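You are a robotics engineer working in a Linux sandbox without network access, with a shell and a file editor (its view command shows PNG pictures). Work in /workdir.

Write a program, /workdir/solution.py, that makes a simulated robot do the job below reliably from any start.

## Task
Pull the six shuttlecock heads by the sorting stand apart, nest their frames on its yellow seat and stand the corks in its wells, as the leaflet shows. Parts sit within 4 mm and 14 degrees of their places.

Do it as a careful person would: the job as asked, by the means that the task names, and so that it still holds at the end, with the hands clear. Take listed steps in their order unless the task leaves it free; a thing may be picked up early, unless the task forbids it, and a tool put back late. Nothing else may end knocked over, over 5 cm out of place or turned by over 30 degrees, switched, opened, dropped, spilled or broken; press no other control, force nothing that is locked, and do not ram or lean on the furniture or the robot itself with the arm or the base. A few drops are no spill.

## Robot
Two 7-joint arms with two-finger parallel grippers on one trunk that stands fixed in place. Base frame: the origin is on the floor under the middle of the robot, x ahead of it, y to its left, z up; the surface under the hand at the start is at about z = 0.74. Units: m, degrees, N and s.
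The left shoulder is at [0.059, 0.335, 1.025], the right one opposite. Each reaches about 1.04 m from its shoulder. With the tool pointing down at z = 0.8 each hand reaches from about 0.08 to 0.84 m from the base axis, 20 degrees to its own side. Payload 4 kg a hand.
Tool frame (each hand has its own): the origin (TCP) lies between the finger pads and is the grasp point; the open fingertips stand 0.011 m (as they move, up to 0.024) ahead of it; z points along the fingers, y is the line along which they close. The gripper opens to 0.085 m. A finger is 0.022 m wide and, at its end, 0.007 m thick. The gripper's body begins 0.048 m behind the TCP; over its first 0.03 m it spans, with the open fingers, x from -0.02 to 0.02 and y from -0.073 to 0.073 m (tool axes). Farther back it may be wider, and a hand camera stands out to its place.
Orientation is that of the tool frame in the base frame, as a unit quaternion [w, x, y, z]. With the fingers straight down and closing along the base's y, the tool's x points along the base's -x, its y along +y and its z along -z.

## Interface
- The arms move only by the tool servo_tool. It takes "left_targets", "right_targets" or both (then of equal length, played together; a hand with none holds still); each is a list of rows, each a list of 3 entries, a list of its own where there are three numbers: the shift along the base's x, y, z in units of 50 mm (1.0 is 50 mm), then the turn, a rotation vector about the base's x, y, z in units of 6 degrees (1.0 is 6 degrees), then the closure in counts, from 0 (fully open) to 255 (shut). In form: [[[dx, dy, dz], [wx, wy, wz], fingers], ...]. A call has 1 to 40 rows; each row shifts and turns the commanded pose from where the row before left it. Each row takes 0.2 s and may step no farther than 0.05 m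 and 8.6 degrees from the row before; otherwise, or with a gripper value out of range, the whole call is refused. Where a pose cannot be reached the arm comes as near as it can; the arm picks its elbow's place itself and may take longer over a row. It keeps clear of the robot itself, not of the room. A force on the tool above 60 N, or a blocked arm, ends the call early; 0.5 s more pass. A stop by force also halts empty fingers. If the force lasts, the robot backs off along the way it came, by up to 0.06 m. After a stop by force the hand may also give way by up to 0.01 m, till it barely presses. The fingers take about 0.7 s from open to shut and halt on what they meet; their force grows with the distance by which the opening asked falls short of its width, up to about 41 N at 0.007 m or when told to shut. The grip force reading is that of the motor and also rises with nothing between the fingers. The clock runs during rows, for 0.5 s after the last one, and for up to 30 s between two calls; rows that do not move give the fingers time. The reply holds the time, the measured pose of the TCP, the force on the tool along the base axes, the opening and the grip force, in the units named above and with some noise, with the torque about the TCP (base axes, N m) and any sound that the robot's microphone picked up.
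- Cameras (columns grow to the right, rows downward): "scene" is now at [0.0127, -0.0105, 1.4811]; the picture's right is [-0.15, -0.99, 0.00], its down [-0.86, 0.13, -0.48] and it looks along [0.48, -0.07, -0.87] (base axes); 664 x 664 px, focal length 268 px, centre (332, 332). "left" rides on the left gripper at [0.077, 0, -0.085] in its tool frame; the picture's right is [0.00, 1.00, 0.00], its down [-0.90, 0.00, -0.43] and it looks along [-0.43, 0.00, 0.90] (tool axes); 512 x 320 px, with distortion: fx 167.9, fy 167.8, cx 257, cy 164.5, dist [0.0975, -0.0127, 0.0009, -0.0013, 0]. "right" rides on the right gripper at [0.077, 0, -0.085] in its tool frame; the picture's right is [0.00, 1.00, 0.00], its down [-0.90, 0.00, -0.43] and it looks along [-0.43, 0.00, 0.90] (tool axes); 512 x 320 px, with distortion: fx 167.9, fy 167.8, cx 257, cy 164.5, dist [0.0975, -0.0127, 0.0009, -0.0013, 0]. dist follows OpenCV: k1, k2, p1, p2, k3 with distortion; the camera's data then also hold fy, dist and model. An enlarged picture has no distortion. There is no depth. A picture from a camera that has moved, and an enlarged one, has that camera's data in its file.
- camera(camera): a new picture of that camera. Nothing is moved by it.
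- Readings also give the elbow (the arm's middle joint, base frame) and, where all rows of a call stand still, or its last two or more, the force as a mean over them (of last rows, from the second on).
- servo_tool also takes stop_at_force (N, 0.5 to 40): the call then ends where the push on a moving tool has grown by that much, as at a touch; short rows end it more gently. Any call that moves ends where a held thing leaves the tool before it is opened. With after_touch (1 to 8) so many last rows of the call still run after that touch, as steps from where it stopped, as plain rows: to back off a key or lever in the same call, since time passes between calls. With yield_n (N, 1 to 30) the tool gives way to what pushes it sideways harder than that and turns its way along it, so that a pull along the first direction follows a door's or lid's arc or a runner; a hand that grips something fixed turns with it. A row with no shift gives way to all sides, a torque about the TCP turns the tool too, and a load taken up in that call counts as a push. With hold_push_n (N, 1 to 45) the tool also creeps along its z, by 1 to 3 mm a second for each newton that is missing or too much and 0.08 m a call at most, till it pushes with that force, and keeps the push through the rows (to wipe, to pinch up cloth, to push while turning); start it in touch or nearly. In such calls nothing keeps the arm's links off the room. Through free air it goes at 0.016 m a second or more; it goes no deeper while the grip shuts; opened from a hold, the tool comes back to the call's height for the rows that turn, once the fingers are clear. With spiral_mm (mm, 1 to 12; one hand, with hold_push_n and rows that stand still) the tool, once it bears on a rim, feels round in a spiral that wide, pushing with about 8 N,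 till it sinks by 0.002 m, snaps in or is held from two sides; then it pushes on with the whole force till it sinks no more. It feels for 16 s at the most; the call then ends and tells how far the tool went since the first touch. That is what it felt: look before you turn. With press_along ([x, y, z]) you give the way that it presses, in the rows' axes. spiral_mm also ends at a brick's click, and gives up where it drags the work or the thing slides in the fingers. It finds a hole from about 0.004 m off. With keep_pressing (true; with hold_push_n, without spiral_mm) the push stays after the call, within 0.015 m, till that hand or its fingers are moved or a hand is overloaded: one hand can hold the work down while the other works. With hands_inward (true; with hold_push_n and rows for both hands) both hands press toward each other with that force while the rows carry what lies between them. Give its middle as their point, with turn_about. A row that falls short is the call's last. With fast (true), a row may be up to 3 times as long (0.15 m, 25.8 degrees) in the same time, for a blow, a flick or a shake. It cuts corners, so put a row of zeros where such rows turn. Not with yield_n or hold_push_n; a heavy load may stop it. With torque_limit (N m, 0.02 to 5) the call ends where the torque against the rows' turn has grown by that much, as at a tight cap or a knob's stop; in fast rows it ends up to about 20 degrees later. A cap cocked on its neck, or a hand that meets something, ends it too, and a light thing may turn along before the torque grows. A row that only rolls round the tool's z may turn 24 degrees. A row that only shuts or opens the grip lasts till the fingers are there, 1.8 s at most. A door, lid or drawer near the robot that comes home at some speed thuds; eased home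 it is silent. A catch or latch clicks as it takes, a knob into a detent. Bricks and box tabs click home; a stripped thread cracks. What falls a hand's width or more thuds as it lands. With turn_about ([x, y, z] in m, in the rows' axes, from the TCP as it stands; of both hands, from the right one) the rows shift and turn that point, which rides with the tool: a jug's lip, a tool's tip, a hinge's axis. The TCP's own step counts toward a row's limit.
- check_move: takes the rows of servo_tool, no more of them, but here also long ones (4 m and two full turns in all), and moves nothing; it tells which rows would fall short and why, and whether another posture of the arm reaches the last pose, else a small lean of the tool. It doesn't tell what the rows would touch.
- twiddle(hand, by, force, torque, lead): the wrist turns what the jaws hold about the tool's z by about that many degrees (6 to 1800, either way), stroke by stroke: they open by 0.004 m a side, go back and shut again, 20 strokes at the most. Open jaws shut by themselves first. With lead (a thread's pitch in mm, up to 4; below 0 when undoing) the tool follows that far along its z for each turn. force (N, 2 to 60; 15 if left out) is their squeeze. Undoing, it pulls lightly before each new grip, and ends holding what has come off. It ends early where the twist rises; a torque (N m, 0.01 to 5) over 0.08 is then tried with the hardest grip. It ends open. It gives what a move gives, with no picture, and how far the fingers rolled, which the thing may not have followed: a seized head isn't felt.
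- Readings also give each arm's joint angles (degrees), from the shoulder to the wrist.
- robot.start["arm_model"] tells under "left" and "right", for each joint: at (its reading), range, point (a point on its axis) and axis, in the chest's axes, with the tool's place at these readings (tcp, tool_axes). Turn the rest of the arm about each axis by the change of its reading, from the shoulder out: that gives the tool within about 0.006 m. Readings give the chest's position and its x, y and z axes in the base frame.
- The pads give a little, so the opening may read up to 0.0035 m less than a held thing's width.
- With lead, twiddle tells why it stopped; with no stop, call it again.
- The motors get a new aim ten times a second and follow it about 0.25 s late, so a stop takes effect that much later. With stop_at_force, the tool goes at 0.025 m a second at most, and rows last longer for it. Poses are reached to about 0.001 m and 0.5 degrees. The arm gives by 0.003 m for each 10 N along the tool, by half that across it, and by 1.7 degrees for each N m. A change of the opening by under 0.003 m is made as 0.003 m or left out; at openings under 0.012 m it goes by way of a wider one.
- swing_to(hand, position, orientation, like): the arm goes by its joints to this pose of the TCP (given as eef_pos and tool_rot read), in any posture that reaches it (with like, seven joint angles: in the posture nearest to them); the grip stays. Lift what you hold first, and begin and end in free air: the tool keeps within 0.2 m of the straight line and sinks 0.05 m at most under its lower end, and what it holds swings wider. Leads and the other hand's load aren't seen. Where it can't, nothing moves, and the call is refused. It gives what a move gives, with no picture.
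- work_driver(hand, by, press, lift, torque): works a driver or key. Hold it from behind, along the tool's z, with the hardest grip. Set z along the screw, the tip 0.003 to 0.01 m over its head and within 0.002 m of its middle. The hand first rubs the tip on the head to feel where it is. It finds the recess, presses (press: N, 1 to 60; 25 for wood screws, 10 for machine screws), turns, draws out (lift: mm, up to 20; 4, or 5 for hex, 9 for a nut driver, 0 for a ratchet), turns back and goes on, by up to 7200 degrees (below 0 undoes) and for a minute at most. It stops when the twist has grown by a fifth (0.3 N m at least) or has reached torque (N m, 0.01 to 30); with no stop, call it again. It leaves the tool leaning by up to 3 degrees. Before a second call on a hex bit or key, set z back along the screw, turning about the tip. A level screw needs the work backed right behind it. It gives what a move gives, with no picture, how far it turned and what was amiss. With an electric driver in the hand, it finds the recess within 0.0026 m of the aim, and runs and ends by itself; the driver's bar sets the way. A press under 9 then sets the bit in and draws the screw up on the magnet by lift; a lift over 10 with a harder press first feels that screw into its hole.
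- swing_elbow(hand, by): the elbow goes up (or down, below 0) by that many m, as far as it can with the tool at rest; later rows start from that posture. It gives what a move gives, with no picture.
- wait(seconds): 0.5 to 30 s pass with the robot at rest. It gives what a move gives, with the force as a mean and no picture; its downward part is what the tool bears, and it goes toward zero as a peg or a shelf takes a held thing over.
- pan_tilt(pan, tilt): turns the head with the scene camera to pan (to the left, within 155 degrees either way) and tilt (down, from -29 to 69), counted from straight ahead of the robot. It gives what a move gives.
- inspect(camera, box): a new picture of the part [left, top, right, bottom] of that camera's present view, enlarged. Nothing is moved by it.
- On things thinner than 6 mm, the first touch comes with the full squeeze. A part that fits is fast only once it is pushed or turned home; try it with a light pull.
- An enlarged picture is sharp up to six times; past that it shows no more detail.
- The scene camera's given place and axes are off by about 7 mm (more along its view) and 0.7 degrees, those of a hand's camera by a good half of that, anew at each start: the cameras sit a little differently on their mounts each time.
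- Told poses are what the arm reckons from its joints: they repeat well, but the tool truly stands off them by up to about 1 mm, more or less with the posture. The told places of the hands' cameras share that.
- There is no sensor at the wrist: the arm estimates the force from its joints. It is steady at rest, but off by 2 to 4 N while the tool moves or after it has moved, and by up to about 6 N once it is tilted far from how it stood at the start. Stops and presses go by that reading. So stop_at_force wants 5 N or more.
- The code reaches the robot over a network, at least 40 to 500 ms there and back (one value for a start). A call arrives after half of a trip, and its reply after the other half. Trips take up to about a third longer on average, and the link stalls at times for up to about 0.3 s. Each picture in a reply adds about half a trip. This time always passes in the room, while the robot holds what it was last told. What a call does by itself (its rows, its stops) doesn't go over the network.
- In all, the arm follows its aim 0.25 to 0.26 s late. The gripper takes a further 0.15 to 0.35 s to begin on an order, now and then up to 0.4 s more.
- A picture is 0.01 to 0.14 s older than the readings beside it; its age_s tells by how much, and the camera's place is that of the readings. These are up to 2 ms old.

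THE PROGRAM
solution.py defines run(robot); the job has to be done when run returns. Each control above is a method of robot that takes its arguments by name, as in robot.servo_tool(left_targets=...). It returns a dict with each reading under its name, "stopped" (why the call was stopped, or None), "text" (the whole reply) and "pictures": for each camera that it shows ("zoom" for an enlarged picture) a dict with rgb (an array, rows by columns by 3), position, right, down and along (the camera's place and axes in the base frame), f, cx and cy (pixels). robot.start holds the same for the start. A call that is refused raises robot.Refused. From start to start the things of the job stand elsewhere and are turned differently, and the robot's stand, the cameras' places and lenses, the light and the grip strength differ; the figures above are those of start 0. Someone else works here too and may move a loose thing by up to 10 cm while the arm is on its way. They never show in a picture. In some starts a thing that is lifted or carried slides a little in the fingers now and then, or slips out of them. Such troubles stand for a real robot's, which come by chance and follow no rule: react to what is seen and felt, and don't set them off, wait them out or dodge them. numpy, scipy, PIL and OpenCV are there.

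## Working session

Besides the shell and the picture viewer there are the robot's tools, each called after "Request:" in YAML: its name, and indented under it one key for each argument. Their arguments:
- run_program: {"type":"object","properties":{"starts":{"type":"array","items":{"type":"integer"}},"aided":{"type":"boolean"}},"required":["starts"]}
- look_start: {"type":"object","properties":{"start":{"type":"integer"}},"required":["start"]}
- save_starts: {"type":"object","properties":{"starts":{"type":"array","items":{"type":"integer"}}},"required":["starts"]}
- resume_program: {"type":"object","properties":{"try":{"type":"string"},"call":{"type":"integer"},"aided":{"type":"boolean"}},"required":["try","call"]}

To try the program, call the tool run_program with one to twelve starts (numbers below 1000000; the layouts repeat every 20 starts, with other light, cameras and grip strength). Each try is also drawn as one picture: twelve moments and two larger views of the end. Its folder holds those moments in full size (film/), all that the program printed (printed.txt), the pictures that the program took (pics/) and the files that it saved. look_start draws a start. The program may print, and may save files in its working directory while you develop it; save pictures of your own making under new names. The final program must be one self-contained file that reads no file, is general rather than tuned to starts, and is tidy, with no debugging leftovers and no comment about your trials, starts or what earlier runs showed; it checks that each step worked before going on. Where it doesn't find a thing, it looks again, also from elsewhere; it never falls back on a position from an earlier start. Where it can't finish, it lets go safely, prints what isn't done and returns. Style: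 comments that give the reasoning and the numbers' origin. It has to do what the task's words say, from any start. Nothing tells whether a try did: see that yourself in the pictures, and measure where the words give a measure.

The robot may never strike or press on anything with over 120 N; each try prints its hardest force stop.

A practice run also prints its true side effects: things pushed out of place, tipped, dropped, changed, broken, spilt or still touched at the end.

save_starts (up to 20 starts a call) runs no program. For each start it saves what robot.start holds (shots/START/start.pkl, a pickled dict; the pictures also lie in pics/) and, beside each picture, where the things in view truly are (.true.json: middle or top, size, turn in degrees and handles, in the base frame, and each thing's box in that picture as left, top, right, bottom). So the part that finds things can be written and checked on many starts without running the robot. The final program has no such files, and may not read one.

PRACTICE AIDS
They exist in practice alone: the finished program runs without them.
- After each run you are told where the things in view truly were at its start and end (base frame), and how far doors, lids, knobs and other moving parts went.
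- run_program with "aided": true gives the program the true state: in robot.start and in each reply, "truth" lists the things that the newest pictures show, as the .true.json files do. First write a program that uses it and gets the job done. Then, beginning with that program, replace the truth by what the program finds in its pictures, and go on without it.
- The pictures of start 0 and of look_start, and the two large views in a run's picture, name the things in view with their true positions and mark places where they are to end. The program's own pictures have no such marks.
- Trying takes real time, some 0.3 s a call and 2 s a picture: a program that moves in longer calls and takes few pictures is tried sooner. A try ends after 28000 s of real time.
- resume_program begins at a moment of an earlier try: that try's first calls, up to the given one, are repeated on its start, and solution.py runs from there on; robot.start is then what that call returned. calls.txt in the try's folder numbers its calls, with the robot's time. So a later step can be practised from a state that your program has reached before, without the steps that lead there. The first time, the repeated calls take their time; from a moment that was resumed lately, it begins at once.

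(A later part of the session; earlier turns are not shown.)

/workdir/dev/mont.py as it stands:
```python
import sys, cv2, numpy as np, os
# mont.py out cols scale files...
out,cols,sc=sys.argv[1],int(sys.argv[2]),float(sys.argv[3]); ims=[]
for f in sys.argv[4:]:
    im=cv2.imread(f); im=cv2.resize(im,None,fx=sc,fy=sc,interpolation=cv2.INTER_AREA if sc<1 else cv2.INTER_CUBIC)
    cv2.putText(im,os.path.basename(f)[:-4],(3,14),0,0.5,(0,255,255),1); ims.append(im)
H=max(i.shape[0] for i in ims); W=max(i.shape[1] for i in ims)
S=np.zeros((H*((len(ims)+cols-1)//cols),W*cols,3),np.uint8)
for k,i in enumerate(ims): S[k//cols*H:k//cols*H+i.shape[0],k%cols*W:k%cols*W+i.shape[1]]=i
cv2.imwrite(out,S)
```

Request:
run_program:
  starts: [88,151,172,193,216,238,259,265]
  aided: true

```text
start 88: the program ran to its end; ended at 1793 s after 816 calls; force stops 0; side effects: none; picture: runs/024_start88/film.png
truly, at the start (base frame, m): used cork middle [0.417, 0.301, 0.753], turned -30.0 degrees; used frame middle [0.439, 0.288, 0.757], turned -30.0 degrees; used cork middle [0.433, 0.181, 0.753], turned 44.0 degrees; used frame middle [0.452, 0.199, 0.757], turned 44.0 degrees; used cork middle [0.384, 0.029, 0.753], turned -101.0 degrees; used frame middle [0.379, 0.004, 0.757], turned -101.0 degrees; used cork middle [0.307, 0.001, 0.753], turned -109.0 degrees; used frame middle [0.299, -0.023, 0.757], turned -109.0 degrees; used cork middle [0.346, -0.198, 0.753], turned 69.0 degrees; used frame middle [0.355, -0.174, 0.757], turned 69.0 degrees; used cork middle [0.443, -0.176, 0.753], turned -35.0 degrees; used frame middle [0.464, -0.191, 0.757], turned -35.0 degrees; setting cone middle [0.45, 0.475, 0.775], turned 90.0 degrees; setting cone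 middle [0.52, 0.515, 0.775], turned 90.0 degrees; setting cone middle [0.375, 0.475, 0.775], turned 90.0 degrees; setting cone middle [0.45, 0.55, 0.775], turned 90.0 degrees
truly, at the end (base frame, m): used cork middle [0.446, 0.055, 0.759], turned -94.0 degrees; used frame middle [0.47, 0.122, 0.781], turned -93.0 degrees; used cork middle [0.494, -0.041, 0.759], turned 44.0 degrees; used frame middle [0.47, 0.122, 0.81], turned 106.0 degrees; used cork middle [0.493, 0.007, 0.759], turned -169.0 degrees; used frame middle [0.47, 0.122, 0.82], turned 143.0 degrees; used cork middle [0.446, -0.041, 0.759], turned 93.0 degrees; used frame middle [0.47, 0.122, 0.8], turned 39.0 degrees; used cork middle [0.494, 0.055, 0.759], turned -176.0 degrees; used frame middle [0.47, 0.122, 0.771], turned -86.0 degrees; used cork middle [0.446, 0.007, 0.759], turned -4.0 degrees; used frame middle [0.47, 0.122, 0.791], turned -149.0 degrees; red thumb nut middle [0.39, -0.5, 0.864], turned -90.0 degrees; wheel guard middle [0.39, -0.6, 0.86], turned -90.0 degrees; drive wheel middle [0.39, -0.559, 0.814], turned -90.0 degrees; setting cone middle [0.45, 0.475, 0.775], turned 90.0 degrees
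INJECT head 1.04
Setback: injected slip.
INJECT cork 0.65
Setback: injected slip.
Setback: the right hand lost its part.
Setback: the right hand was stopped: stopped in row 7 (right hand): the held thing left the tool; the commanded pose is now the measured one.
Setback: the head sits askew in the fingers.
Setback: the fingers missed the head.
INJECT head 0.63
Setback: injected slip.
INJECT sortframe 0.68
Setback: injected slip.
INJECT sortframe 0.88
Setback: injected slip.
Done: six frames are nested on the seat, and a cork stands in each well.
cpu 1036

start 151: the program ran to its end; ended at 1331 s after 673 calls; force stops 0; side effects: none; picture: runs/024_start151/film.png
truly, at the start (base frame, m): used cork middle [0.55, 0.345, 0.753], turned -47.0 degrees; used frame middle [0.568, 0.326, 0.757], turned -47.0 degrees; used cork middle [0.411, 0.247, 0.753], turned 48.0 degrees; used frame middle [0.429, 0.266, 0.757], turned 48.0 degrees; used cork middle [0.357, 0.18, 0.753], turned -85.0 degrees; used frame middle [0.36, 0.154, 0.757], turned -85.0 degrees; used cork middle [0.483, 0.147, 0.753], turned -130.0 degrees; used frame middle [0.466, 0.127, 0.757], turned -130.0 degrees; used cork middle [0.464, -0.102, 0.753], turned 98.0 degrees; used frame middle [0.461, -0.076, 0.757], turned 98.0 degrees; used cork middle [0.561, -0.128, 0.753], turned -19.0 degrees; used frame middle [0.586, -0.136, 0.757], turned -19.0 degrees; setting cone middle [0.475, 0.525, 0.775], turned 90.0 degrees; setting cone middle [0.55, 0.525, 0.775], turned 90.0 degrees; setting cone middle [0.475, 0.6, 0.775], turned 90.0 degrees; red speed band middle [0.385, 0.584, 0.759], turned 90.0 degrees
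truly, at the end (base frame, m): used cork middle [0.593, 0.009, 0.759], turned -171.0 degrees; used frame middle [0.57, 0.172, 0.79], turned -98.0 degrees; used cork middle [0.546, 0.057, 0.759], turned -173.0 degrees; used frame middle [0.57, 0.172, 0.771], turned -39.0 degrees; used cork middle [0.593, 0.105, 0.759], turned 95.0 degrees; used frame middle [0.57, 0.172, 0.8], turned 104.0 degrees; used cork middle [0.594, 0.058, 0.76], turned 130.0 degrees; used frame middle [0.57, 0.172, 0.819], turned 163.0 degrees; used cork middle [0.546, 0.105, 0.759], turned -159.0 degrees; used frame middle [0.571, 0.172, 0.809], turned -99.0 degrees; used cork middle [0.545, 0.01, 0.759], turned 79.0 degrees; used frame middle [0.57, 0.172, 0.78], turned -121.0 degrees; red thumb nut middle [0.49, -0.45, 0.864], turned -90.0 degrees; wheel guard middle [0.49, -0.55, 0.86], turned -90.0 degrees; drive wheel middle [0.49, -0.509, 0.814], turned -90.0 degrees; drive wheel middle [0.49, -0.591, 0.814], turned -90.0 degrees
INJECT sortframe 1.07
Setback: injected slip.
INJECT sortframe 0.68
Setback: injected slip.
INJECT sortframe 0.80
Setback: injected slip.
INJECT sortcork 0.82
Setback: injected slip.
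Setback: there is no place for the cork.
INJECT sortcork 1.18
Setback: injected slip.
Done: six frames are nested on the seat, and a cork stands in each well.
cpu 540

start 172: the program ran to its end; ended at 1355 s after 640 calls; force stops 0; side effects: none; picture: runs/024_start172/film.png
truly, at the start (base frame, m): used cork middle [0.555, 0.126, 0.753], turned -71.0 degrees; used frame middle [0.564, 0.101, 0.757], turned -71.0 degrees; used cork middle [0.298, 0.057, 0.753], turned 34.0 degrees; used frame middle [0.319, 0.071, 0.757], turned 34.0 degrees; used cork middle [0.333, -0.045, 0.753], turned -57.0 degrees; used frame middle [0.347, -0.067, 0.757], turned -57.0 degrees; used cork middle [0.336, -0.153, 0.753], turned -114.0 degrees; used frame middle [0.325, -0.177, 0.757], turned -114.0 degrees; used cork middle [0.405, -0.224, 0.753], turned 57.0 degrees; used frame middle [0.419, -0.202, 0.757], turned 57.0 degrees; used cork middle [0.438, -0.296, 0.753], turned -22.0 degrees; used frame middle [0.462, -0.306, 0.757], turned -22.0 degrees; leaflet middle [0.704, -0.174, 0.873], turned -98.0 degrees; setting cone middle [0.425, 0.325, 0.775], turned 90.0 degrees; setting cone middle [0.5, 0.325, 0.775], turned 90.0 degrees; scrap tray middle [0.39, -0.51, 0.755], turned -90.0 degrees
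truly, at the end (base frame, m): used cork middle [0.496, -0.143, 0.759], turned -31.0 degrees; used frame middle [0.519, -0.028, 0.791], turned -120.0 degrees; used cork middle [0.544, -0.142, 0.759], turned 110.0 degrees; used frame middle [0.52, -0.028, 0.822], turned 103.0 degrees; used cork middle [0.544, -0.19, 0.76], turned 107.0 degrees; used frame middle [0.52, -0.028, 0.801], turned 99.0 degrees; used cork middle [0.496, -0.191, 0.759], turned -91.0 degrees; used frame middle [0.519, -0.028, 0.781], turned -100.0 degrees; used cork middle [0.544, -0.094, 0.759], turned -133.0 degrees; used frame middle [0.519, -0.027, 0.811], turned 29.0 degrees; used cork middle [0.496, -0.095, 0.76], turned 155.0 degrees; used frame middle [0.519, -0.028, 0.771], turned -73.0 degrees; red thumb nut middle [0.44, -0.65, 0.864], turned -90.0 degrees; setting cone middle [0.425, 0.4, 0.775], turned 90.0 degrees; scrap tray middle [0.39, -0.51, 0.755], turned -90.0 degrees; green speed band middle [0.335, 0.48, 0.759], turned 90.0 degrees
INJECT cork 0.19
Setback: injected slip.
INJECT cork 0.50
Setback: injected slip.
INJECT sortframe 0.87
Setback: injected slip.
INJECT sortframe 0.85
Setback: injected slip.
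INJECT sortframe 0.61
Setback: injected slip.
Done: six frames are nested on the seat, and a cork stands in each well.
cpu 322

start 193: the program ran to its end; ended at 1137 s after 622 calls; force stops 0; side effects: none; picture: runs/024_start193/film.png
truly, at the start (base frame, m): used cork middle [0.576, 0.31, 0.753], turned -65.0 degrees; used frame middle [0.587, 0.287, 0.757], turned -65.0 degrees; used cork middle [0.425, 0.236, 0.753], turned 48.0 degrees; used frame middle [0.443, 0.255, 0.757], turned 48.0 degrees; used cork middle [0.516, 0.175, 0.753], turned -68.0 degrees; used frame middle [0.526, 0.15, 0.757], turned -68.0 degrees; used cork middle [0.506, 0.048, 0.753], turned -124.0 degrees; used frame middle [0.492, 0.027, 0.757], turned -124.0 degrees; used cork middle [0.467, -0.084, 0.753], turned 22.0 degrees; used frame middle [0.491, -0.074, 0.757], turned 22.0 degrees; used cork middle [0.64, -0.072, 0.753], turned -14.0 degrees; used frame middle [0.665, -0.078, 0.757], turned -14.0 degrees; setting cone middle [0.525, 0.525, 0.775], turned 90.0 degrees; setting cone middle [0.6, 0.525, 0.775], turned 90.0 degrees; setting cone middle [0.525, 0.6, 0.775], turned 90.0 degrees; red speed band middle [0.435, 0.584, 0.759], turned 90.0 degrees
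truly, at the end (base frame, m): used cork middle [0.596, 0.008, 0.759], turned -43.0 degrees; used frame middle [0.62, 0.172, 0.79], turned 82.0 degrees; used cork middle [0.644, 0.009, 0.759], turned -174.0 degrees; used frame middle [0.62, 0.172, 0.78], turned -98.0 degrees; used cork middle [0.596, 0.057, 0.759], turned -91.0 degrees; used frame middle [0.62, 0.172, 0.811], turned -106.0 degrees; used cork middle [0.644, 0.105, 0.759], turned -177.0 degrees; used frame middle [0.62, 0.172, 0.801], turned -117.0 degrees; used cork middle [0.644, 0.057, 0.759], turned -109.0 degrees; used frame middle [0.62, 0.172, 0.822], turned -106.0 degrees; used cork middle [0.596, 0.104, 0.759], turned 80.0 degrees; used frame middle [0.62, 0.172, 0.771], turned 137.0 degrees; red thumb nut middle [0.54, -0.45, 0.864], turned -90.0 degrees; wheel guard middle [0.54, -0.55, 0.86], turned -90.0 degrees; drive wheel middle [0.54, -0.509, 0.814], turned -90.0 degrees; drive wheel middle [0.54, -0.591, 0.814], turned -90.0 degrees
INJECT cork 0.18
Setback: injected slip.
INJECT sortframe 0.97
Setback: injected slip.
INJECT sortframe 1.08
Setback: injected slip.
INJECT sortcork 1.11
Setback: injected slip.
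INJECT sortcork 0.93
Setback: injected slip.
Done: six frames are nested on the seat, and a cork stands in each well.
cpu 260

start 216: the program ran to its end; ended at 1141 s after 600 calls; force stops 0; side effects: none; picture: runs/024_start216/film.png
truly, at the start (base frame, m): used cork middle [0.624, 0.207, 0.753], turned -30.0 degrees; used frame middle [0.647, 0.194, 0.757], turned -30.0 degrees; used cork middle [0.456, 0.209, 0.753], turned 46.0 degrees; used frame middle [0.474, 0.227, 0.757], turned 46.0 degrees; used cork middle [0.39, 0.089, 0.753], turned -71.0 degrees; used frame middle [0.399, 0.064, 0.757], turned -71.0 degrees; used cork middle [0.455, -0.025, 0.753], turned -100.0 degrees; used frame middle [0.45, -0.05, 0.757], turned -100.0 degrees; used cork middle [0.417, -0.168, 0.753], turned 28.0 degrees; used frame middle [0.44, -0.156, 0.757], turned 28.0 degrees; used cork middle [0.624, -0.199, 0.753], turned -23.0 degrees; used frame middle [0.648, -0.209, 0.757], turned -23.0 degrees; setting cone middle [0.475, 0.425, 0.775], turned 90.0 degrees; setting cone middle [0.55, 0.425, 0.775], turned 90.0 degrees; setting cone middle [0.475, 0.5, 0.775], turned 90.0 degrees; red speed band middle [0.385, 0.484, 0.759], turned 90.0 degrees
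truly, at the end (base frame, m): used cork middle [0.594, 0.006, 0.759], turned -156.0 degrees; used frame middle [0.57, 0.072, 0.79], turned -96.0 degrees; used cork middle [0.546, -0.043, 0.759], turned -158.0 degrees; used frame middle [0.57, 0.072, 0.781], turned -104.0 degrees; used cork middle [0.593, -0.043, 0.759], turned 105.0 degrees; used frame middle [0.57, 0.072, 0.81], turned 99.0 degrees; used cork middle [0.594, -0.09, 0.76], turned -170.0 degrees; used frame middle [0.57, 0.072, 0.8], turned -104.0 degrees; used cork middle [0.546, -0.091, 0.759], turned -109.0 degrees; used frame middle [0.57, 0.072, 0.82], turned -103.0 degrees; used cork middle [0.546, 0.005, 0.76], turned 95.0 degrees; used frame middle [0.57, 0.072, 0.771], turned 98.0 degrees; red thumb nut middle [0.49, -0.55, 0.864], turned -90.0 degrees; wheel guard middle [0.49, -0.65, 0.86], turned -90.0 degrees; drive wheel middle [0.49, -0.609, 0.814], turned -90.0 degrees; setting cone middle [0.475, 0.5, 0.775], turned 90.0 degrees
INJECT sortframe 1.04
Setback: injected slip.
INJECT sortcork 0.81
Setback: injected slip.
INJECT sortcork 0.80
Setback: injected slip.
INJECT sortcork 1.29
Setback: injected slip.
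Done: six frames are nested on the seat, and a cork stands in each well.
cpu 55

start 238: the program ran to its end; ended at 1326 s after 597 calls; force stops 0; side effects: used cork on the floor; picture: runs/024_start238/film.png
truly, at the start (base frame, m): used cork middle [0.557, 0.254, 0.753], turned -52.0 degrees; used frame middle [0.573, 0.234, 0.757], turned -52.0 degrees; used cork middle [0.344, 0.179, 0.753], turned 91.0 degrees; used frame middle [0.343, 0.205, 0.757], turned 91.0 degrees; used cork middle [0.415, 0.097, 0.753], turned -53.0 degrees; used frame middle [0.431, 0.077, 0.757], turned -53.0 degrees; used cork middle [0.446, -0.007, 0.753], turned -118.0 degrees; used frame middle [0.434, -0.03, 0.757], turned -118.0 degrees; used cork middle [0.35, -0.238, 0.753], turned 47.0 degrees; used frame middle [0.368, -0.219, 0.757], turned 47.0 degrees; used cork middle [0.576, -0.15, 0.753], turned -70.0 degrees; used frame middle [0.585, -0.174, 0.757], turned -70.0 degrees; setting cone middle [0.5, 0.425, 0.775], turned 90.0 degrees; setting cone middle [0.425, 0.425, 0.775], turned 90.0 degrees; setting cone middle [0.57, 0.465, 0.775], turned 90.0 degrees; setting cone middle [0.5, 0.5, 0.775], turned 90.0 degrees
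truly, at the end (base frame, m): used cork middle [0.246, 0.575, 0.011], turned 27.0 degrees; used frame middle [0.52, 0.073, 0.79], turned -78.0 degrees; used cork middle [0.496, 0.004, 0.759], turned -175.0 degrees; used frame middle [0.52, 0.073, 0.8], turned 98.0 degrees; used cork middle [0.543, 0.005, 0.759], turned 95.0 degrees; used frame middle [0.52, 0.072, 0.81], turned 105.0 degrees; used cork middle [0.544, -0.09, 0.759], turned 72.0 degrees; used frame middle [0.52, 0.073, 0.82], turned -112.0 degrees; used cork middle [0.496, -0.043, 0.759], turned -91.0 degrees; used frame middle [0.52, 0.073, 0.781], turned -100.0 degrees; used cork middle [0.544, -0.044, 0.759], turned 170.0 degrees; used frame middle [0.52, 0.072, 0.771], turned 102.0 degrees; red thumb nut middle [0.44, -0.55, 0.864], turned -90.0 degrees; wheel guard middle [0.44, -0.65, 0.86], turned -90.0 degrees; drive wheel middle [0.44, -0.609, 0.814], turned -90.0 degrees; setting cone middle [0.425, 0.5, 0.775], turned 90.0 degrees
INJECT head 0.18
Setback: injected slip.
INJECT cork 0.76
Setback: injected slip.
INJECT sortframe 1.25
Setback: injected slip.
INJECT sortframe 0.96
Setback: injected slip.
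Not done: frames left to nest: 0; corks left to stand in wells: 1.
cpu 796

start 259: the program ran to its end; ended at 1452 s after 617 calls; force stops 0; side effects: none; picture: runs/024_start259/film.png
truly, at the start (base frame, m): used cork middle [0.426, 0.117, 0.753], turned -50.0 degrees; used frame middle [0.442, 0.097, 0.757], turned -50.0 degrees; used cork middle [0.276, 0.1, 0.753], turned 79.0 degrees; used frame middle [0.281, 0.126, 0.757], turned 79.0 degrees; used cork middle [0.297, -0.017, 0.753], turned -84.0 degrees; used frame middle [0.299, -0.043, 0.757], turned -84.0 degrees; used cork middle [0.366, -0.132, 0.753], turned -77.0 degrees; used frame middle [0.372, -0.157, 0.757], turned -77.0 degrees; used cork middle [0.27, -0.13, 0.753], turned 24.0 degrees; used frame middle [0.294, -0.119, 0.757], turned 24.0 degrees; used cork middle [0.543, -0.212, 0.753], turned -67.0 degrees; used frame middle [0.553, -0.236, 0.757], turned -67.0 degrees; setting cone middle [0.45, 0.375, 0.775], turned 90.0 degrees; leaflet middle [0.744, -0.103, 0.873], turned -88.0 degrees; setting cone middle [0.52, 0.415, 0.775], turned 90.0 degrees; setting cone middle [0.375, 0.375, 0.775], turned 90.0 degrees
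truly, at the end (base frame, m): used cork middle [0.494, -0.093, 0.759], turned 170.0 degrees; used frame middle [0.47, 0.022, 0.822], turned 99.0 degrees; used cork middle [0.445, -0.093, 0.759], turned 41.0 degrees; used frame middle [0.47, 0.022, 0.801], turned 32.0 degrees; used cork middle [0.446, -0.141, 0.759], turned -90.0 degrees; used frame middle [0.47, 0.022, 0.771], turned -168.0 degrees; used cork middle [0.445, -0.045, 0.759], turned -105.0 degrees; used frame middle [0.47, 0.022, 0.811], turned -99.0 degrees; used cork middle [0.494, -0.141, 0.759], turned -90.0 degrees; used frame middle [0.47, 0.022, 0.781], turned 8.0 degrees; used cork middle [0.493, -0.045, 0.76], turned -145.0 degrees; used frame middle [0.47, 0.022, 0.791], turned -156.0 degrees; red thumb nut middle [0.39, -0.6, 0.864], turned -90.0 degrees; setting cone middle [0.45, 0.45, 0.775], turned 90.0 degrees; setting cone middle [0.375, 0.45, 0.775], turned 90.0 degrees; drive wheel middle [0.39, -0.659, 0.814], turned -90.0 degrees
INJECT head 0.18
Setback: injected slip.
INJECT frame 0.19
Setback: injected slip.
INJECT sortframe 0.93
Setback: injected slip.
INJECT sortframe 1.14
Setback: injected slip.
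INJECT sortframe 1.16
Setback: injected slip.
Done: six frames are nested on the seat, and a cork stands in each well.
cpu 547

start 265: the program ran to its end; ended at 1695 s after 683 calls; force stops 0; side effects: none; picture: runs/024_start265/film.png
truly, at the start (base frame, m): used cork middle [0.566, 0.271, 0.753], turned -70.0 degrees; used frame middle [0.575, 0.246, 0.757], turned -70.0 degrees; used cork middle [0.475, 0.221, 0.753], turned 62.0 degrees; used frame middle [0.488, 0.244, 0.757], turned 62.0 degrees; used cork middle [0.397, 0.137, 0.753], turned -101.0 degrees; used frame middle [0.392, 0.112, 0.757], turned -101.0 degrees; used cork middle [0.431, -0.067, 0.753], turned -66.0 degrees; used frame middle [0.441, -0.091, 0.757], turned -66.0 degrees; used cork middle [0.433, -0.277, 0.753], turned 80.0 degrees; used frame middle [0.438, -0.251, 0.757], turned 80.0 degrees; used cork middle [0.615, -0.178, 0.753], turned -68.0 degrees; used frame middle [0.625, -0.202, 0.757], turned -68.0 degrees; setting cone middle [0.5, 0.425, 0.775], turned 90.0 degrees; setting cone middle [0.425, 0.425, 0.775], turned 90.0 degrees; setting cone middle [0.57, 0.465, 0.775], turned 90.0 degrees; leaflet middle [0.764, 0.095, 0.873], turned -85.0 degrees
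truly, at the end (base frame, m): used cork middle [0.544, 0.005, 0.759], turned -167.0 degrees; used frame middle [0.519, 0.073, 0.791], turned -101.0 degrees; used cork middle [0.544, -0.043, 0.759], turned -90.0 degrees; used frame middle [0.38, -0.053, 0.755], turned -97.0 degrees; used cork middle [0.544, -0.092, 0.759], turned 169.0 degrees; used frame middle [0.519, 0.073, 0.8], turned 101.0 degrees; used cork middle [0.496, -0.043, 0.76], turned 169.0 degrees; used frame middle [0.52, 0.072, 0.771], turned -68.0 degrees; used cork middle [0.495, 0.005, 0.76], turned 155.0 degrees; used frame middle [0.519, 0.072, 0.781], turned 45.0 degrees; used cork middle [0.381, -0.034, 0.754], turned 119.0 degrees; used frame middle [0.52, 0.073, 0.811], turned 100.0 degrees; red thumb nut middle [0.44, -0.55, 0.864], turned -90.0 degrees; wheel guard middle [0.44, -0.65, 0.86], turned -90.0 degrees; drive wheel middle [0.44, -0.609, 0.814], turned -90.0 degrees; setting cone middle [0.425, 0.5, 0.775], turned 90.0 degrees
INJECT frame 0.72
Setback: injected slip.
INJECT cork 0.99
Setback: injected slip.
INJECT cork 0.18
Setback: injected slip.
Setback: the cork is no longer where it was.
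INJECT sortframe 1.08
Setback: injected slip.
Setback: the cork is no longer where it was.
INJECT sortcork 0.86
Setback: injected slip.
Setback: no hand can get at the cork.
Setback: no hand can get at the cork.
Setback: no hand can get at the cork.
Setback: no hand can get at the cork.
Setback: no hand can get at the cork.
Setback: no hand can get at the cork.
Setback: no hand can get at the cork.
Setback: no hand can get at the cork.
Setback: no hand can get at the cork.
Setback: no hand can get at the cork.
Setback: no hand can get at the cork.
Not done: frames left to nest: 1; corks left to stand in wells: 1.
cpu 1009
```

```bash
cd /workdir/runs && grep -n -B14 -A22 "right hand lost its part" 024_start88/log.txt | cut -c1-240
```

```text
63-Setback: injected slip.
64-t572 SURVEY 9 c180:0.67 c0:0.85 c0:0.85 c0:0.81 f0:0.62 h82:0.61 h82:0.57 f0:0.54 f0:0.46 nested 0 wells 0 
65-  close right cork m[ 447.3 -169.4  752.1] t179 h145 q0.97 d [ 1.9 -0.6  0.5] 1 TRUE e[ 0.3 -0.4  1.1] dt-1
66-  take right lean 39 roll 0 w 0.0261 J[  4  59  -2  79 -21  76 -24] P[ 57  23  77 -24]
67-  exam right cork d [-0.  -0.2  0.1] ang 0.4 q0.86 TRUE e[-0.1 -0.6  0.6] dt1 #15 J[-37  67 -52  90   3  65 114] P[ 52  39  77 151] 
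68-  down right cork m[ 447.3 -185.8  753.9] t92 h120 q0.86 low 740.5 lean 51 [-3.1, -3.0]
69-t608 SURVEY 10 c0:0.86 c0:0.85 c90:0.83 c0:0.82 f0:0.62 h82:0.61 h82:0.56 f0:0.53 f0:0.46 nested 0 wells 0 
70-  close right cork m[ 445.7 -186.4  753.6] t91 h119 q0.84 d [-1.6 -0.6  0.5] 1 TRUE e[-0.3 -0.4  0.6] dt1
71-  take right lean 34 roll 0 w 0.0264 J[ 27  51 -30 110  66  64  17] P[ 43 -48  46  31]
72-  exam right cork d [-0.1 -0.3  0.5] ang 0.9 q0.85 TRUE e[-0.6 -0.4  0. ] dt-0 #16 J[-42  80 -69  86  18  72 102] P[ 54  40  82 153] 
73-  down right cork m[ 448.3 -185.7  750.9] t0 h-77 q0.85 low 739.4 lean 56 [-4.8, -4.8]
74-t640 SURVEY 11 c0:0.85 c0:0.85 c0:0.81 c0:0.80 f0:0.62 h82:0.61 h82:0.57 f0:0.54 f0:0.46 nested 0 wells 0 
75-  close right head m[322.2  12.8 756.4] t83 h-133 q0.49 d [-0.9 -0.8 -0.3] 0 TRUE e[-0.9  0.3 -0.6] dt0
76-     right stop: stopped in row 2 (right hand): the held thing left the tool; the commanded pose is now the measured one [] left [ 0.5 -0.7 -5. ] F [-1.0, 2.2, 0.7]
77:Setback: the right hand lost its part.
78-t657 SURVEY 12 c0:0.85 c0:0.84 c0:0.82 c0:0.80 f76:0.65 h82:0.61 f0:0.55 f0:0.45 nested 0 wells 0 
79-  STAND frame [] 0 0 None
80-  STAND cork [] 0 0 None
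81-  SEARCHED 2 1
82-  close left frame m[275.2 -46.2 755.6] t76 h-147 q0.63 d [ 1.3 -1.3  0.2] 0 TRUE e[ 0.2 -0.2  0.6] dt0
83-  take left lean 0 roll 0 w 0.0396 J[ 69  39   9 109 -10  33 -86] P[44  1 33 97]
84-  exam left frame d [0.7 0.6 0.2] ang 0.7 q0.68 TRUE e[0.7 0.5 0.3] dt-0 #17 J[ 36  50 -45  88  39  59  88] P[  53    0   50 -119] 
85-  down left frame m[ 291.5 -125.5  755.4] t76 h0 q0.68 low 739.8 lean 0 [-13.3, -11.9, -11.9]
86-t797 SURVEY 13 c0:0.85 c0:0.85 c0:0.81 c0:0.79 h82:0.61 f0:0.53 f0:0.47 nested 0 wells 0 
87-  STAND frame [] 0 0 None
88-  STAND cork [] 0 0 None
89-     right stop: stopped in row 7 (right hand): the held thing left the tool; the commanded pose is now the measured one ['heard: thud'] left [ 0.3 -0.1  0.8] F [2.0, -0.2, -1.7]
90-Setback: the right hand was stopped: stopped in row 7 (right hand): the held thing left the tool; the commanded pose is now the measured one.
91-t902 SURVEY 14 c0:0.85 c0:0.85 c0:0.82 c0:0.69 h82:0.60 h82:0.61 f0:0.54 f0:0.46 f76:0.40 nested 0 wells 0 
92-  close right frame m[ 291.3 -128.2  755.4] t77 h-1 q0.67 d [ 0.2 -0.3 -0.1] 1 TRUE e[ 0.3 -0.2  0.4] dt1
93-  take right lean 34 roll 0 w 0.0393 J[  2  56 -36 100  13  62 -43] P[ 48  16  63 -15]
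94-  exam right frame d [-0.7  0.2  1. ] ang 0.9 q0.85 TRUE e[-0.9  0.1 -1. ] dt-1 #18 J[-37  82 -86 103  40  76  82] P[ 46  30  70 156] 
95-  down right frame m[ 339.8 -162.   759.6] t0 h144 q0.85 low 739.6 lean 43 [-11.6, -11.7]
96-t935 SURVEY 15 c0:0.85 c0:0.85 c0:0.81 f0:0.63 c0:0.68 h82:0.61 h82:0.59 f0:0.54 f0:0.46 nested 0 wells 0 
97-  close left head m[431.4 293.  755.8] t82 h-30 q0.89 d [-1.7  0.3  0.1] 0 TRUE e[0.  0.5 0.1] dt-0
98-  take left lean 10 roll 0 w 0.0255 J[  24   40   24  114  -18   39 -140] P[ 41   6  37 164]
99-  exam left head d [-0.7 -1.   0.8] ang 0.8 q0.74 TRUE e[-0.7 -0.1  0.5] dt1 #19 J[  2  40 -17 116 -45  43 -75] P[ 40 -55  51  67] J[-25  62 -78 106  26  47  30] P[45 49 60 98]
```

```bash
cd /workdir/runs && sed -n '/INJECT drop cork/,$p' 024_start265/log.txt | grep -v -E "^  (take|exam)" | cut -c1-210 | head -120
```

```text
INJECT drop cork left cork m[388.7 198.8 806.7] t5 h-104 q0.96
Setback: injected slip.
t750 SURVEY 13 c0:0.87 c0:0.84 c0:0.84 c0:0.81 c0:0.79 h82:0.72 f0:0.65 f0:0.59 f0:0.55 f0:0.48 f0:0.48 nested 0 wells 0 
  close right head m[ 620.8 -193.8  755.7] t81 h-67 q0.80 d [-1.  -0.9  0.1] 0 TRUE e[-0.8  0.   0.1] dt-1
     left stop:  ['heard: pop'] left [ 0.6  1.6 -0. ] F [0.2, -1.4, -3.3]
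INJECT drop cork right cork m[385.  -59.9 821.5] t48 h71 q0.00
Setback: injected slip.
  down left frame m[328.2 102.6 758.9] t0 h88 q0.66 low 738.9 lean 0 [-10.8, -10.9]
t814 SURVEY 14 c0:0.87 c0:0.84 c0:0.84 c0:0.81 c0:0.79 c62:0.66 f0:0.65 f0:0.59 f0:0.55 f0:0.48 f0:0.47 nested 0 wells 0 
  NOT CONFIRMED 2F0.02(0.02) #23
  STAND frame [] 0 0 ['2F0.02(0.02)']
  STAND cork [] 0 0 None
  SEARCHED 1 0
Setback: the cork is no longer where it was.
t951 SURVEY 15 c0:0.87 c0:0.84 c0:0.84 c0:0.81 c0:0.79 c62:0.66 f0:0.65 f0:0.60 f0:0.55 f0:0.48 f0:0.47 nested 0 wells 0 
  close right frame m[398.9  -5.8 760.1] t2 h-156 q0.57 d [-1.2  0.1  0.1] 2 TRUE e[-1.1  0.2  0.1] dt2
  down right frame m[316.1 -42.1 760.2] t0 h-42 q0.65 low 740.1 lean 1 [-12.2, -12.2]
t984 SURVEY 16 c0:0.87 c0:0.84 c0:0.84 c0:0.81 c0:0.79 c62:0.67 f0:0.66 f0:0.65 f0:0.60 f0:0.55 f0:0.47 nested 0 wells 0 
  close left frame m[315.8 -41.2 760. ] t1 h-155 q0.71 d [-0.3  1.   0. ] 1 TRUE e[-0.2  0.8  0. ] dt1
  down left frame m[412.   18.  760.1] t0 h-71 q0.57 low 740.1 lean 2 [-12.1, -12.1]
t1017 SURVEY 17 c0:0.87 c0:0.85 c0:0.84 c0:0.81 c0:0.79 c62:0.66 f0:0.65 f0:0.59 f0:0.55 f0:0.47 f0:0.47 nested 0 wells 0 
  close right frame m[411.   18.6 760.2] t2 h140 q0.73 d [-1.   0.6  0.2] 2 TRUE e[-0.   0.6  0.2] dt2
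  down right frame m[316.7 174.3 761. ] t0 h173 q0.58 low 741.0 lean 2 [-13.2, -13.0]
t1055 SURVEY 18 c0:0.87 c0:0.84 c0:0.84 c0:0.81 c0:0.79 f0:0.67 c62:0.66 f0:0.65 f0:0.60 f0:0.55 f0:0.47 nested 0 wells 0 
  close right frame m[317.5 173.6 760.5] t2 h34 q0.73 d [1.1 0.3 0.3] 0 TRUE e[ 0.5 -0.4  0.5] dt2
  down right frame m[519.1  72.7 770. ] t0 h52 q0.52 low 750.0 lean 2 [-11.1, -11.0]
t1094 SURVEY 19 c0:0.87 c0:0.84 c0:0.84 c0:0.81 c0:0.79 c62:0.66 f0:0.65 f0:0.60 f0:0.55 f0:0.47 nested 1 wells 0 sF0.90(-0.04)
  close right frame m[315.9  29.8 760.3] t2 h166 q0.71 d [-0.1  0.1  0.3] 2 TRUE e[-0.1 -0.2  0.3] dt2
INJECT drop sortframe right frame m[520.   73.4 842.8] t0 h132 q0.71
Setback: injected slip.
t1122 SURVEY 20 c0:0.87 c0:0.84 c0:0.84 c0:0.81 c0:0.79 c62:0.66 f0:0.60 f0:0.55 f0:0.47 nested 1 wells 0 sF0.69(0.87)
  NOT CONFIRMED 2F0.11(0.06) #28
  STAND frame [] 2 0 ['2F0.11(0.06)', '2F0.52(0.11)']
  STAND cork [] 2 0 None
  SEARCHED 1 0
Setback: the cork is no longer where it was.
t1257 SURVEY 21 c0:0.87 c0:0.84 c0:0.84 c0:0.81 c0:0.79 c62:0.66 f0:0.59 f0:0.55 f0:0.47 nested 2 wells 0 sF0.87(0.02)
  close right frame m[ 460.  -174.   760.3] t2 h136 q0.75 d [-0.2  0.3  0.3] 2 TRUE e[-0.   1.   0.3] dt2
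  down right frame m[519.5  72.  790.8] t0 h25 q0.52 low 770.8 lean 2 None
t1287 SURVEY 22 c0:0.87 c0:0.84 c0:0.84 c0:0.81 c0:0.79 c62:0.67 f0:0.55 f0:0.47 nested 3 wells 0 sF0.89(0.02)
  close right frame m[399.6  78.9 760.3] t2 h164 q0.69 d [-0.8  0.4  0.3] 2 TRUE e[-0.4  0.9  0.3] dt2
  down right frame m[518.9  73.7 800.1] t0 h-134 q0.62 low 780.1 lean 3 None
t1318 SURVEY 23 c0:0.87 c0:0.84 c0:0.84 c0:0.81 c0:0.79 c62:0.66 f0:0.47 nested 4 wells 0 sF0.88(-0.01)
  close right frame m[327.3 102.8 760.3] t2 h160 q0.69 d [-0.9  0.2  0.3] 2 TRUE e[-0.7 -0.2  0.3] dt2
  down right frame m[519.9  73.  810.5] t0 h-126 q0.61 low 790.5 lean 2 None
t1349 SURVEY 24 c0:0.87 c0:0.84 c0:0.84 c0:0.81 c0:0.79 c62:0.66 nested 5 wells 0 sF0.91(0.02)
  close right cork m[388.8 197.6 751.6] t1 h171 q0.94 d [0.8 0.1 0. ] 1 TRUE e[-0.2 -0.4  0.6] dt1
INJECT drop sortcork right cork m[544.5   5.5 863.7] t0 h-49 q0.94
     right stop:  ['heard: thud'] left [ 0.1 -0.1 -0.4] F [0.6, 0.4, -0.8]
Setback: injected slip.
t1378 SURVEY 25 c0:0.84 c0:0.84 c0:0.81 c0:0.79 c62:0.66 nested 5 wells 0 sF0.91(0.01)
  NOT CONFIRMED 2F0.05(0.05) #32
  STAND frame ['cork m[543.8   5.6 761.3] t4 h64 q0.82 TRUE!! e[-0.2  0.6  2.3] dt4'] 5 0 ['2F0.05(0.05)', '2F0.64(0.05)']
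  STAND cork ['cork m[543.8   5.6 761.3] t4 h64 q0.82 TRUE!! e[-0.2  0.6  2.3] dt4'] 5 0 None
  SEARCHED 1 0
  close right cork m[543.6   5.2 761.3] t0 h-147 q0.96 d [-0.2 -0.5  0. ] 5 TRUE!! e[-0.4  0.2  2.3] dt0
  down right cork m[543.8   5.1 760.3] t0 h127 q0.95 low 748.8 lean 2 [-5.1, -5.1]
t1534 SURVEY 26 c0:0.85 c0:0.84 c0:0.81 c0:0.79 c62:0.66 nested 5 wells 1 sF0.91(0.01) sC0.89/1/0.9
  close left cork m[460.  174.5 751.6] t1 h-153 q0.96 d [0.5 0.7 0.1] 1 TRUE e[0.  0.5 0.6] dt1
  down left cork m[544.  -41.8 759.5] t0 h-156 q0.97 low 748.0 lean 1 None
t1566 SURVEY 27 c0:0.84 c0:0.81 c0:0.79 c62:0.66 nested 5 wells 2 sF0.91(0.00) sC0.89/1/0.9 sC0.90/1/0.4
  close left cork m[ 364.  -197.   751.6] t1 h-166 q0.95 d [-0.   1.1  0.1] 1 TRUE e[1.  1.  0.6] dt1
  down left cork m[544.5 -90.3 759.7] t0 h-116 q0.96 low 748.2 lean 0 None
t1597 SURVEY 28 c0:0.81 c0:0.79 c62:0.66 nested 5 wells 3 sF0.91(0.01) sC0.90/1/0.9 sC0.89/1/0.4 sC0.88/1/0.9
  close left cork m[ 328.3 -137.2  751.5] t1 h-171 q0.95 d [0.2 1.  0. ] 1 TRUE e[0.3 0.8 0.5] dt1
  down left cork m[495.6   5.9 759.1] t0 h-59 q0.96 low 747.6 lean 1 [-3.7, -3.7]
t1630 SURVEY 29 c0:0.79 c62:0.66 nested 5 wells 4 sF0.91(0.01) sC0.90/1/0.9 sC0.90/1/0.4 sC0.88/1/0.9 sC0.88/1/0.4
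  close left cork m[ 411.7 -136.5  751.6] t1 h-158 q0.96 d [-0.3  1.8  0.1] 1 TRUE e[0.7 0.5 0.6] dt1
  down left cork m[497.2 -43.  759. ] t0 h-118 q0.97 low 747.5 lean 1 None
t1663 SURVEY 30 c62:0.66 nested 5 wells 5 sF0.91(0.02) sC0.90/1/0.9 sC0.90/1/0.4 sC0.88/1/0.9 sC0.88/0/0.5 sC0.89/1/0.8
Setback: no hand can get at the cork.
t1663 SURVEY 31 c62:0.66 nested 5 wells 5 sF0.91(0.01) sC0.90/1/0.9 sC0.90/1/0.4 sC0.88/1/0.9 sC0.88/0/0.5 sC0.89/1/0.8
Setback: no hand can get at the cork.
t1663 SURVEY 32 c62:0.66 nested 5 wells 5 sF0.91(0.01) sC0.90/1/0.9 sC0.90/1/0.4 sC0.88/1/0.9 sC0.88/0/0.5 sC0.89/1/0.8
Setback: no hand can get at the cork.
t1663 SURVEY 33 c62:0.67 nested 5 wells 5 sF0.91(0.01) sC0.90/1/0.9 sC0.90/1/0.4 sC0.88/1/0.9 sC0.88/0/0.5 sC0.89/1/0.8
Setback: no hand can get at the cork.
t1663 SURVEY 34 c62:0.66 nested 5 wells 5 sF0.91(0.01) sC0.90/1/0.9 sC0.90/1/0.4 sC0.88/1/0.9 sC0.88/0/0.5 sC0.89/1/0.8
Setback: no hand can get at the cork.
t1663 SURVEY 35 c62:0.66 nested 5 wells 5 sF0.91(0.02) sC0.90/1/0.9 sC0.90/1/0.4 sC0.88/1/0.9 sC0.88/0/0.5 sC0.89/1/0.8
Setback: no hand can get at the cork.
t1663 SURVEY 36 c62:0.66 nested 5 wells 5 sF0.91(0.01) sC0.90/1/0.9 sC0.90/1/0.4 sC0.88/1/0.9 sC0.88/0/0.5 sC0.89/1/0.8
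Setback: no hand can get at the cork.
t1663 SURVEY 37 c62:0.66 nested 5 wells 5 sF0.91(0.00) sC0.90/1/0.9 sC0.90/1/0.4 sC0.88/1/0.9 sC0.88/0/0.5 sC0.89/1/0.8
Setback: no hand can get at the cork.
t1663 SURVEY 38 c62:0.66 nested 5 wells 5 sF0.91(0.02) sC0.90/1/0.9 sC0.90/1/0.4 sC0.88/1/0.9 sC0.88/0/0.5 sC0.89/1/0.8
Setback: no hand can get at the cork.
t1663 SURVEY 39 c62:0.66 nested 5 wells 5 sF0.91(0.02) sC0.90/1/0.9 sC0.90/1/0.4 sC0.88/1/0.9 sC0.88/0/0.5 sC0.89/1/0.8
Setback: no hand can get at the cork.
t1663 SURVEY 40 c62:0.66 nested 5 wells 5 sF0.91(0.01) sC0.90/1/0.9 sC0.90/1/0.4 sC0.88/1/0.9 sC0.88/0/0.5 sC0.89/1/0.8
Setback: no hand can get at the cork.
Not done: frames left to nest: 1; corks left to stand in wells: 1.
cpu 1009
```

```bash
cd /workdir/runs/024_start88 && sed -n 1,63p log.txt | grep -E "SURVEY|INJECT|down|close" | cut -c1-170; awk '$0 ~ /./' calls.txt | awk '{print}' | grep -n -E " 6[3-6][0-9]\.[0-9]" | head -40
```

```text
t44 SURVEY 1 h82:0.71 h82:0.76 h82:0.68 h82:0.61 h82:0.61 nested 0 wells 0 
  close right head m[301.4 -14.6 756.1] t82 h-109 q0.83 d [ 0.2 -0.7  0.3] 0 TRUE e[-0.6 -0.   0.4] dt-0
  down left frame m[304.3 -30.3 760.3] t0 h-8 q0.64 low 740.3 lean 1 [-12.3, -12.3]
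  down right cork m[ 508.4 -126.4  753. ] t79 h100 q0.84 low 740.0 lean 14 [-2.5]
t155 SURVEY 2 c79:0.88 f0:0.70 h82:0.71 h82:0.69 h82:0.68 h82:0.61 h82:0.60 nested 0 wells 0 
  close right cork m[ 510.1 -125.6  753.4] t79 h99 q0.97 d [1.6 0.8 0.4] 1 TRUE e[0.1 0.4 0.4] dt0
  down right cork m[ 520.  -114.   751.2] t0 h115 q0.97 low 739.7 lean 42 [-4.6, -4.6]
t186 SURVEY 3 c0:0.85 h82:0.70 f0:0.69 h82:0.68 h82:0.68 h82:0.61 h82:0.60 nested 0 wells 0 
  close right head m[380.4  12.4 755.8] t82 h-102 q0.86 d [ 0.1 -0.6 -0. ] 0 TRUE e[-0.4 -0.3  0.1] dt-0
  down left frame m[352.8  42.4 760.8] t0 h-162 q0.65 low 740.8 lean 1 [-12.9, -12.8]
  down right cork m[ 448.  -114.1  752.4] t79 h100 q0.90 low 739.4 lean 4 None
t246 SURVEY 4 c79:0.85 c0:0.85 h82:0.70 f0:0.70 h82:0.68 f0:0.63 h82:0.61 h82:0.60 nested 0 wells 0 
  close right cork m[ 447.  -113.6  753.2] t80 h99 q0.97 d [-1.   0.5  0.1] 1 TRUE e[-1.   0.4  0.2] dt1
  down right cork m[364.8 -89.4 751. ] t0 h-70 q0.96 low 739.4 lean 42 [-4.6, -4.2]
t278 SURVEY 5 c0:0.85 c0:0.82 f0:0.70 h82:0.70 h82:0.68 f0:0.63 h82:0.61 h82:0.60 nested 0 wells 0 
  close left head m[ 352.6 -182.2  755.8] t82 h69 q0.83 d [ 2.2 -1.3  0.1] 0 TRUE e[0.8 0.2 0.1] dt-0
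  down right frame m[ 424.6 -112.7  759.6] t1 h32 q0.62 low 739.5 lean 1 [-11.4, -11.6]
  down left cork m[364.1 126.2 753.1] t79 h-100 q0.92 low 740.2 lean 4 None
t338 SURVEY 6 c79:0.93 c0:0.85 c0:0.81 h82:0.70 f0:0.69 h82:0.68 f0:0.63 h82:0.61 f0:0.46 nested 0 wells 0 
  close left cork m[364.2 125.9 753.2] t79 h-101 q0.95 d [ 0.  -0.4  0.2] 1 TRUE e[0.2 0.9 0.2] dt0
  down left cork m[352.1 126.3 751.3] t0 h-7 q0.88 low 739.8 lean 35 [-4.7, -4.6]
t366 SURVEY 7 c0:0.85 c0:0.85 c0:0.81 h82:0.70 f0:0.70 h82:0.68 f0:0.64 h82:0.61 f0:0.46 nested 0 wells 0 
  close left head m[445.4 193.2 755.7] t82 h43 q0.83 d [-0.8 -0.9  0.4] 0 TRUE e[-0.1  0.3  0. ] dt-0
INJECT drop head left head m[349.3  31.7 833.8] t46 h-66 q0.83
t396 SURVEY 8 c0:0.85 c0:0.85 c0:0.81 h82:0.61 h82:0.70 f0:0.61 h82:0.61 f0:0.46 nested 0 wells 0 
  close left head m[323.1  13.7 756.6] t83 h-133 q0.56 d [ 0.7 -0.   0.2] 0 TRUE e[-0.   1.1 -0.3] dt0
  close right head m[ 456.6 -186.5  755.9] t82 h-36 q0.78 d [ 1.2 -0.8  0.2] 1 TRUE e[-0.2 -0.7  0.2] dt-0
  down left frame m[291.9  77.6 759.2] t0 h-49 q0.62 low 739.2 lean 1 [-11.1, -11.2]
INJECT drop cork right cork m[ 433.  -196.4  844.1] t79 h64 q0.00
261:261 630.6 s servo_tool
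262:262 632.1 s servo_tool
263:263 633.5 s servo_tool
264:264 639.9 s servo_tool
265:265 640.0 s inspect
266:266 640.3 s inspect
267:267 641.0 s check_move
268:268 644.7 s servo_tool
269:269 644.8 s inspect
270:270 645.5 s check_move
271:271 648.0 s servo_tool
272:272 652.3 s servo_tool
273:273 653.1 s servo_tool
274:274 656.7 s servo_tool
275:275 656.8 s inspect
276:276 657.1 s inspect
277:277 660.8 s servo_tool
278:278 660.9 s inspect
279:279 666.9 s servo_tool
280:280 667.0 s inspect
```

```bash
cd /workdir/runs/024_start88/pics && ls | grep png | awk -F_ '$1>=262 && $1<=300' | tr '\n' ' '; python ../../../dev/mont.py /tmp/m.png 3 0.8 $(ls | grep png | awk -F_ '$1>=265 && $1<=290' | head -9)
```

```text
270_zoom.png 271_zoom.png 272_zoom.png 275_zoom.png 282_zoom.png 288_zoom.png 289_zoom.png 292_zoom.png 299_zoom.png 
```

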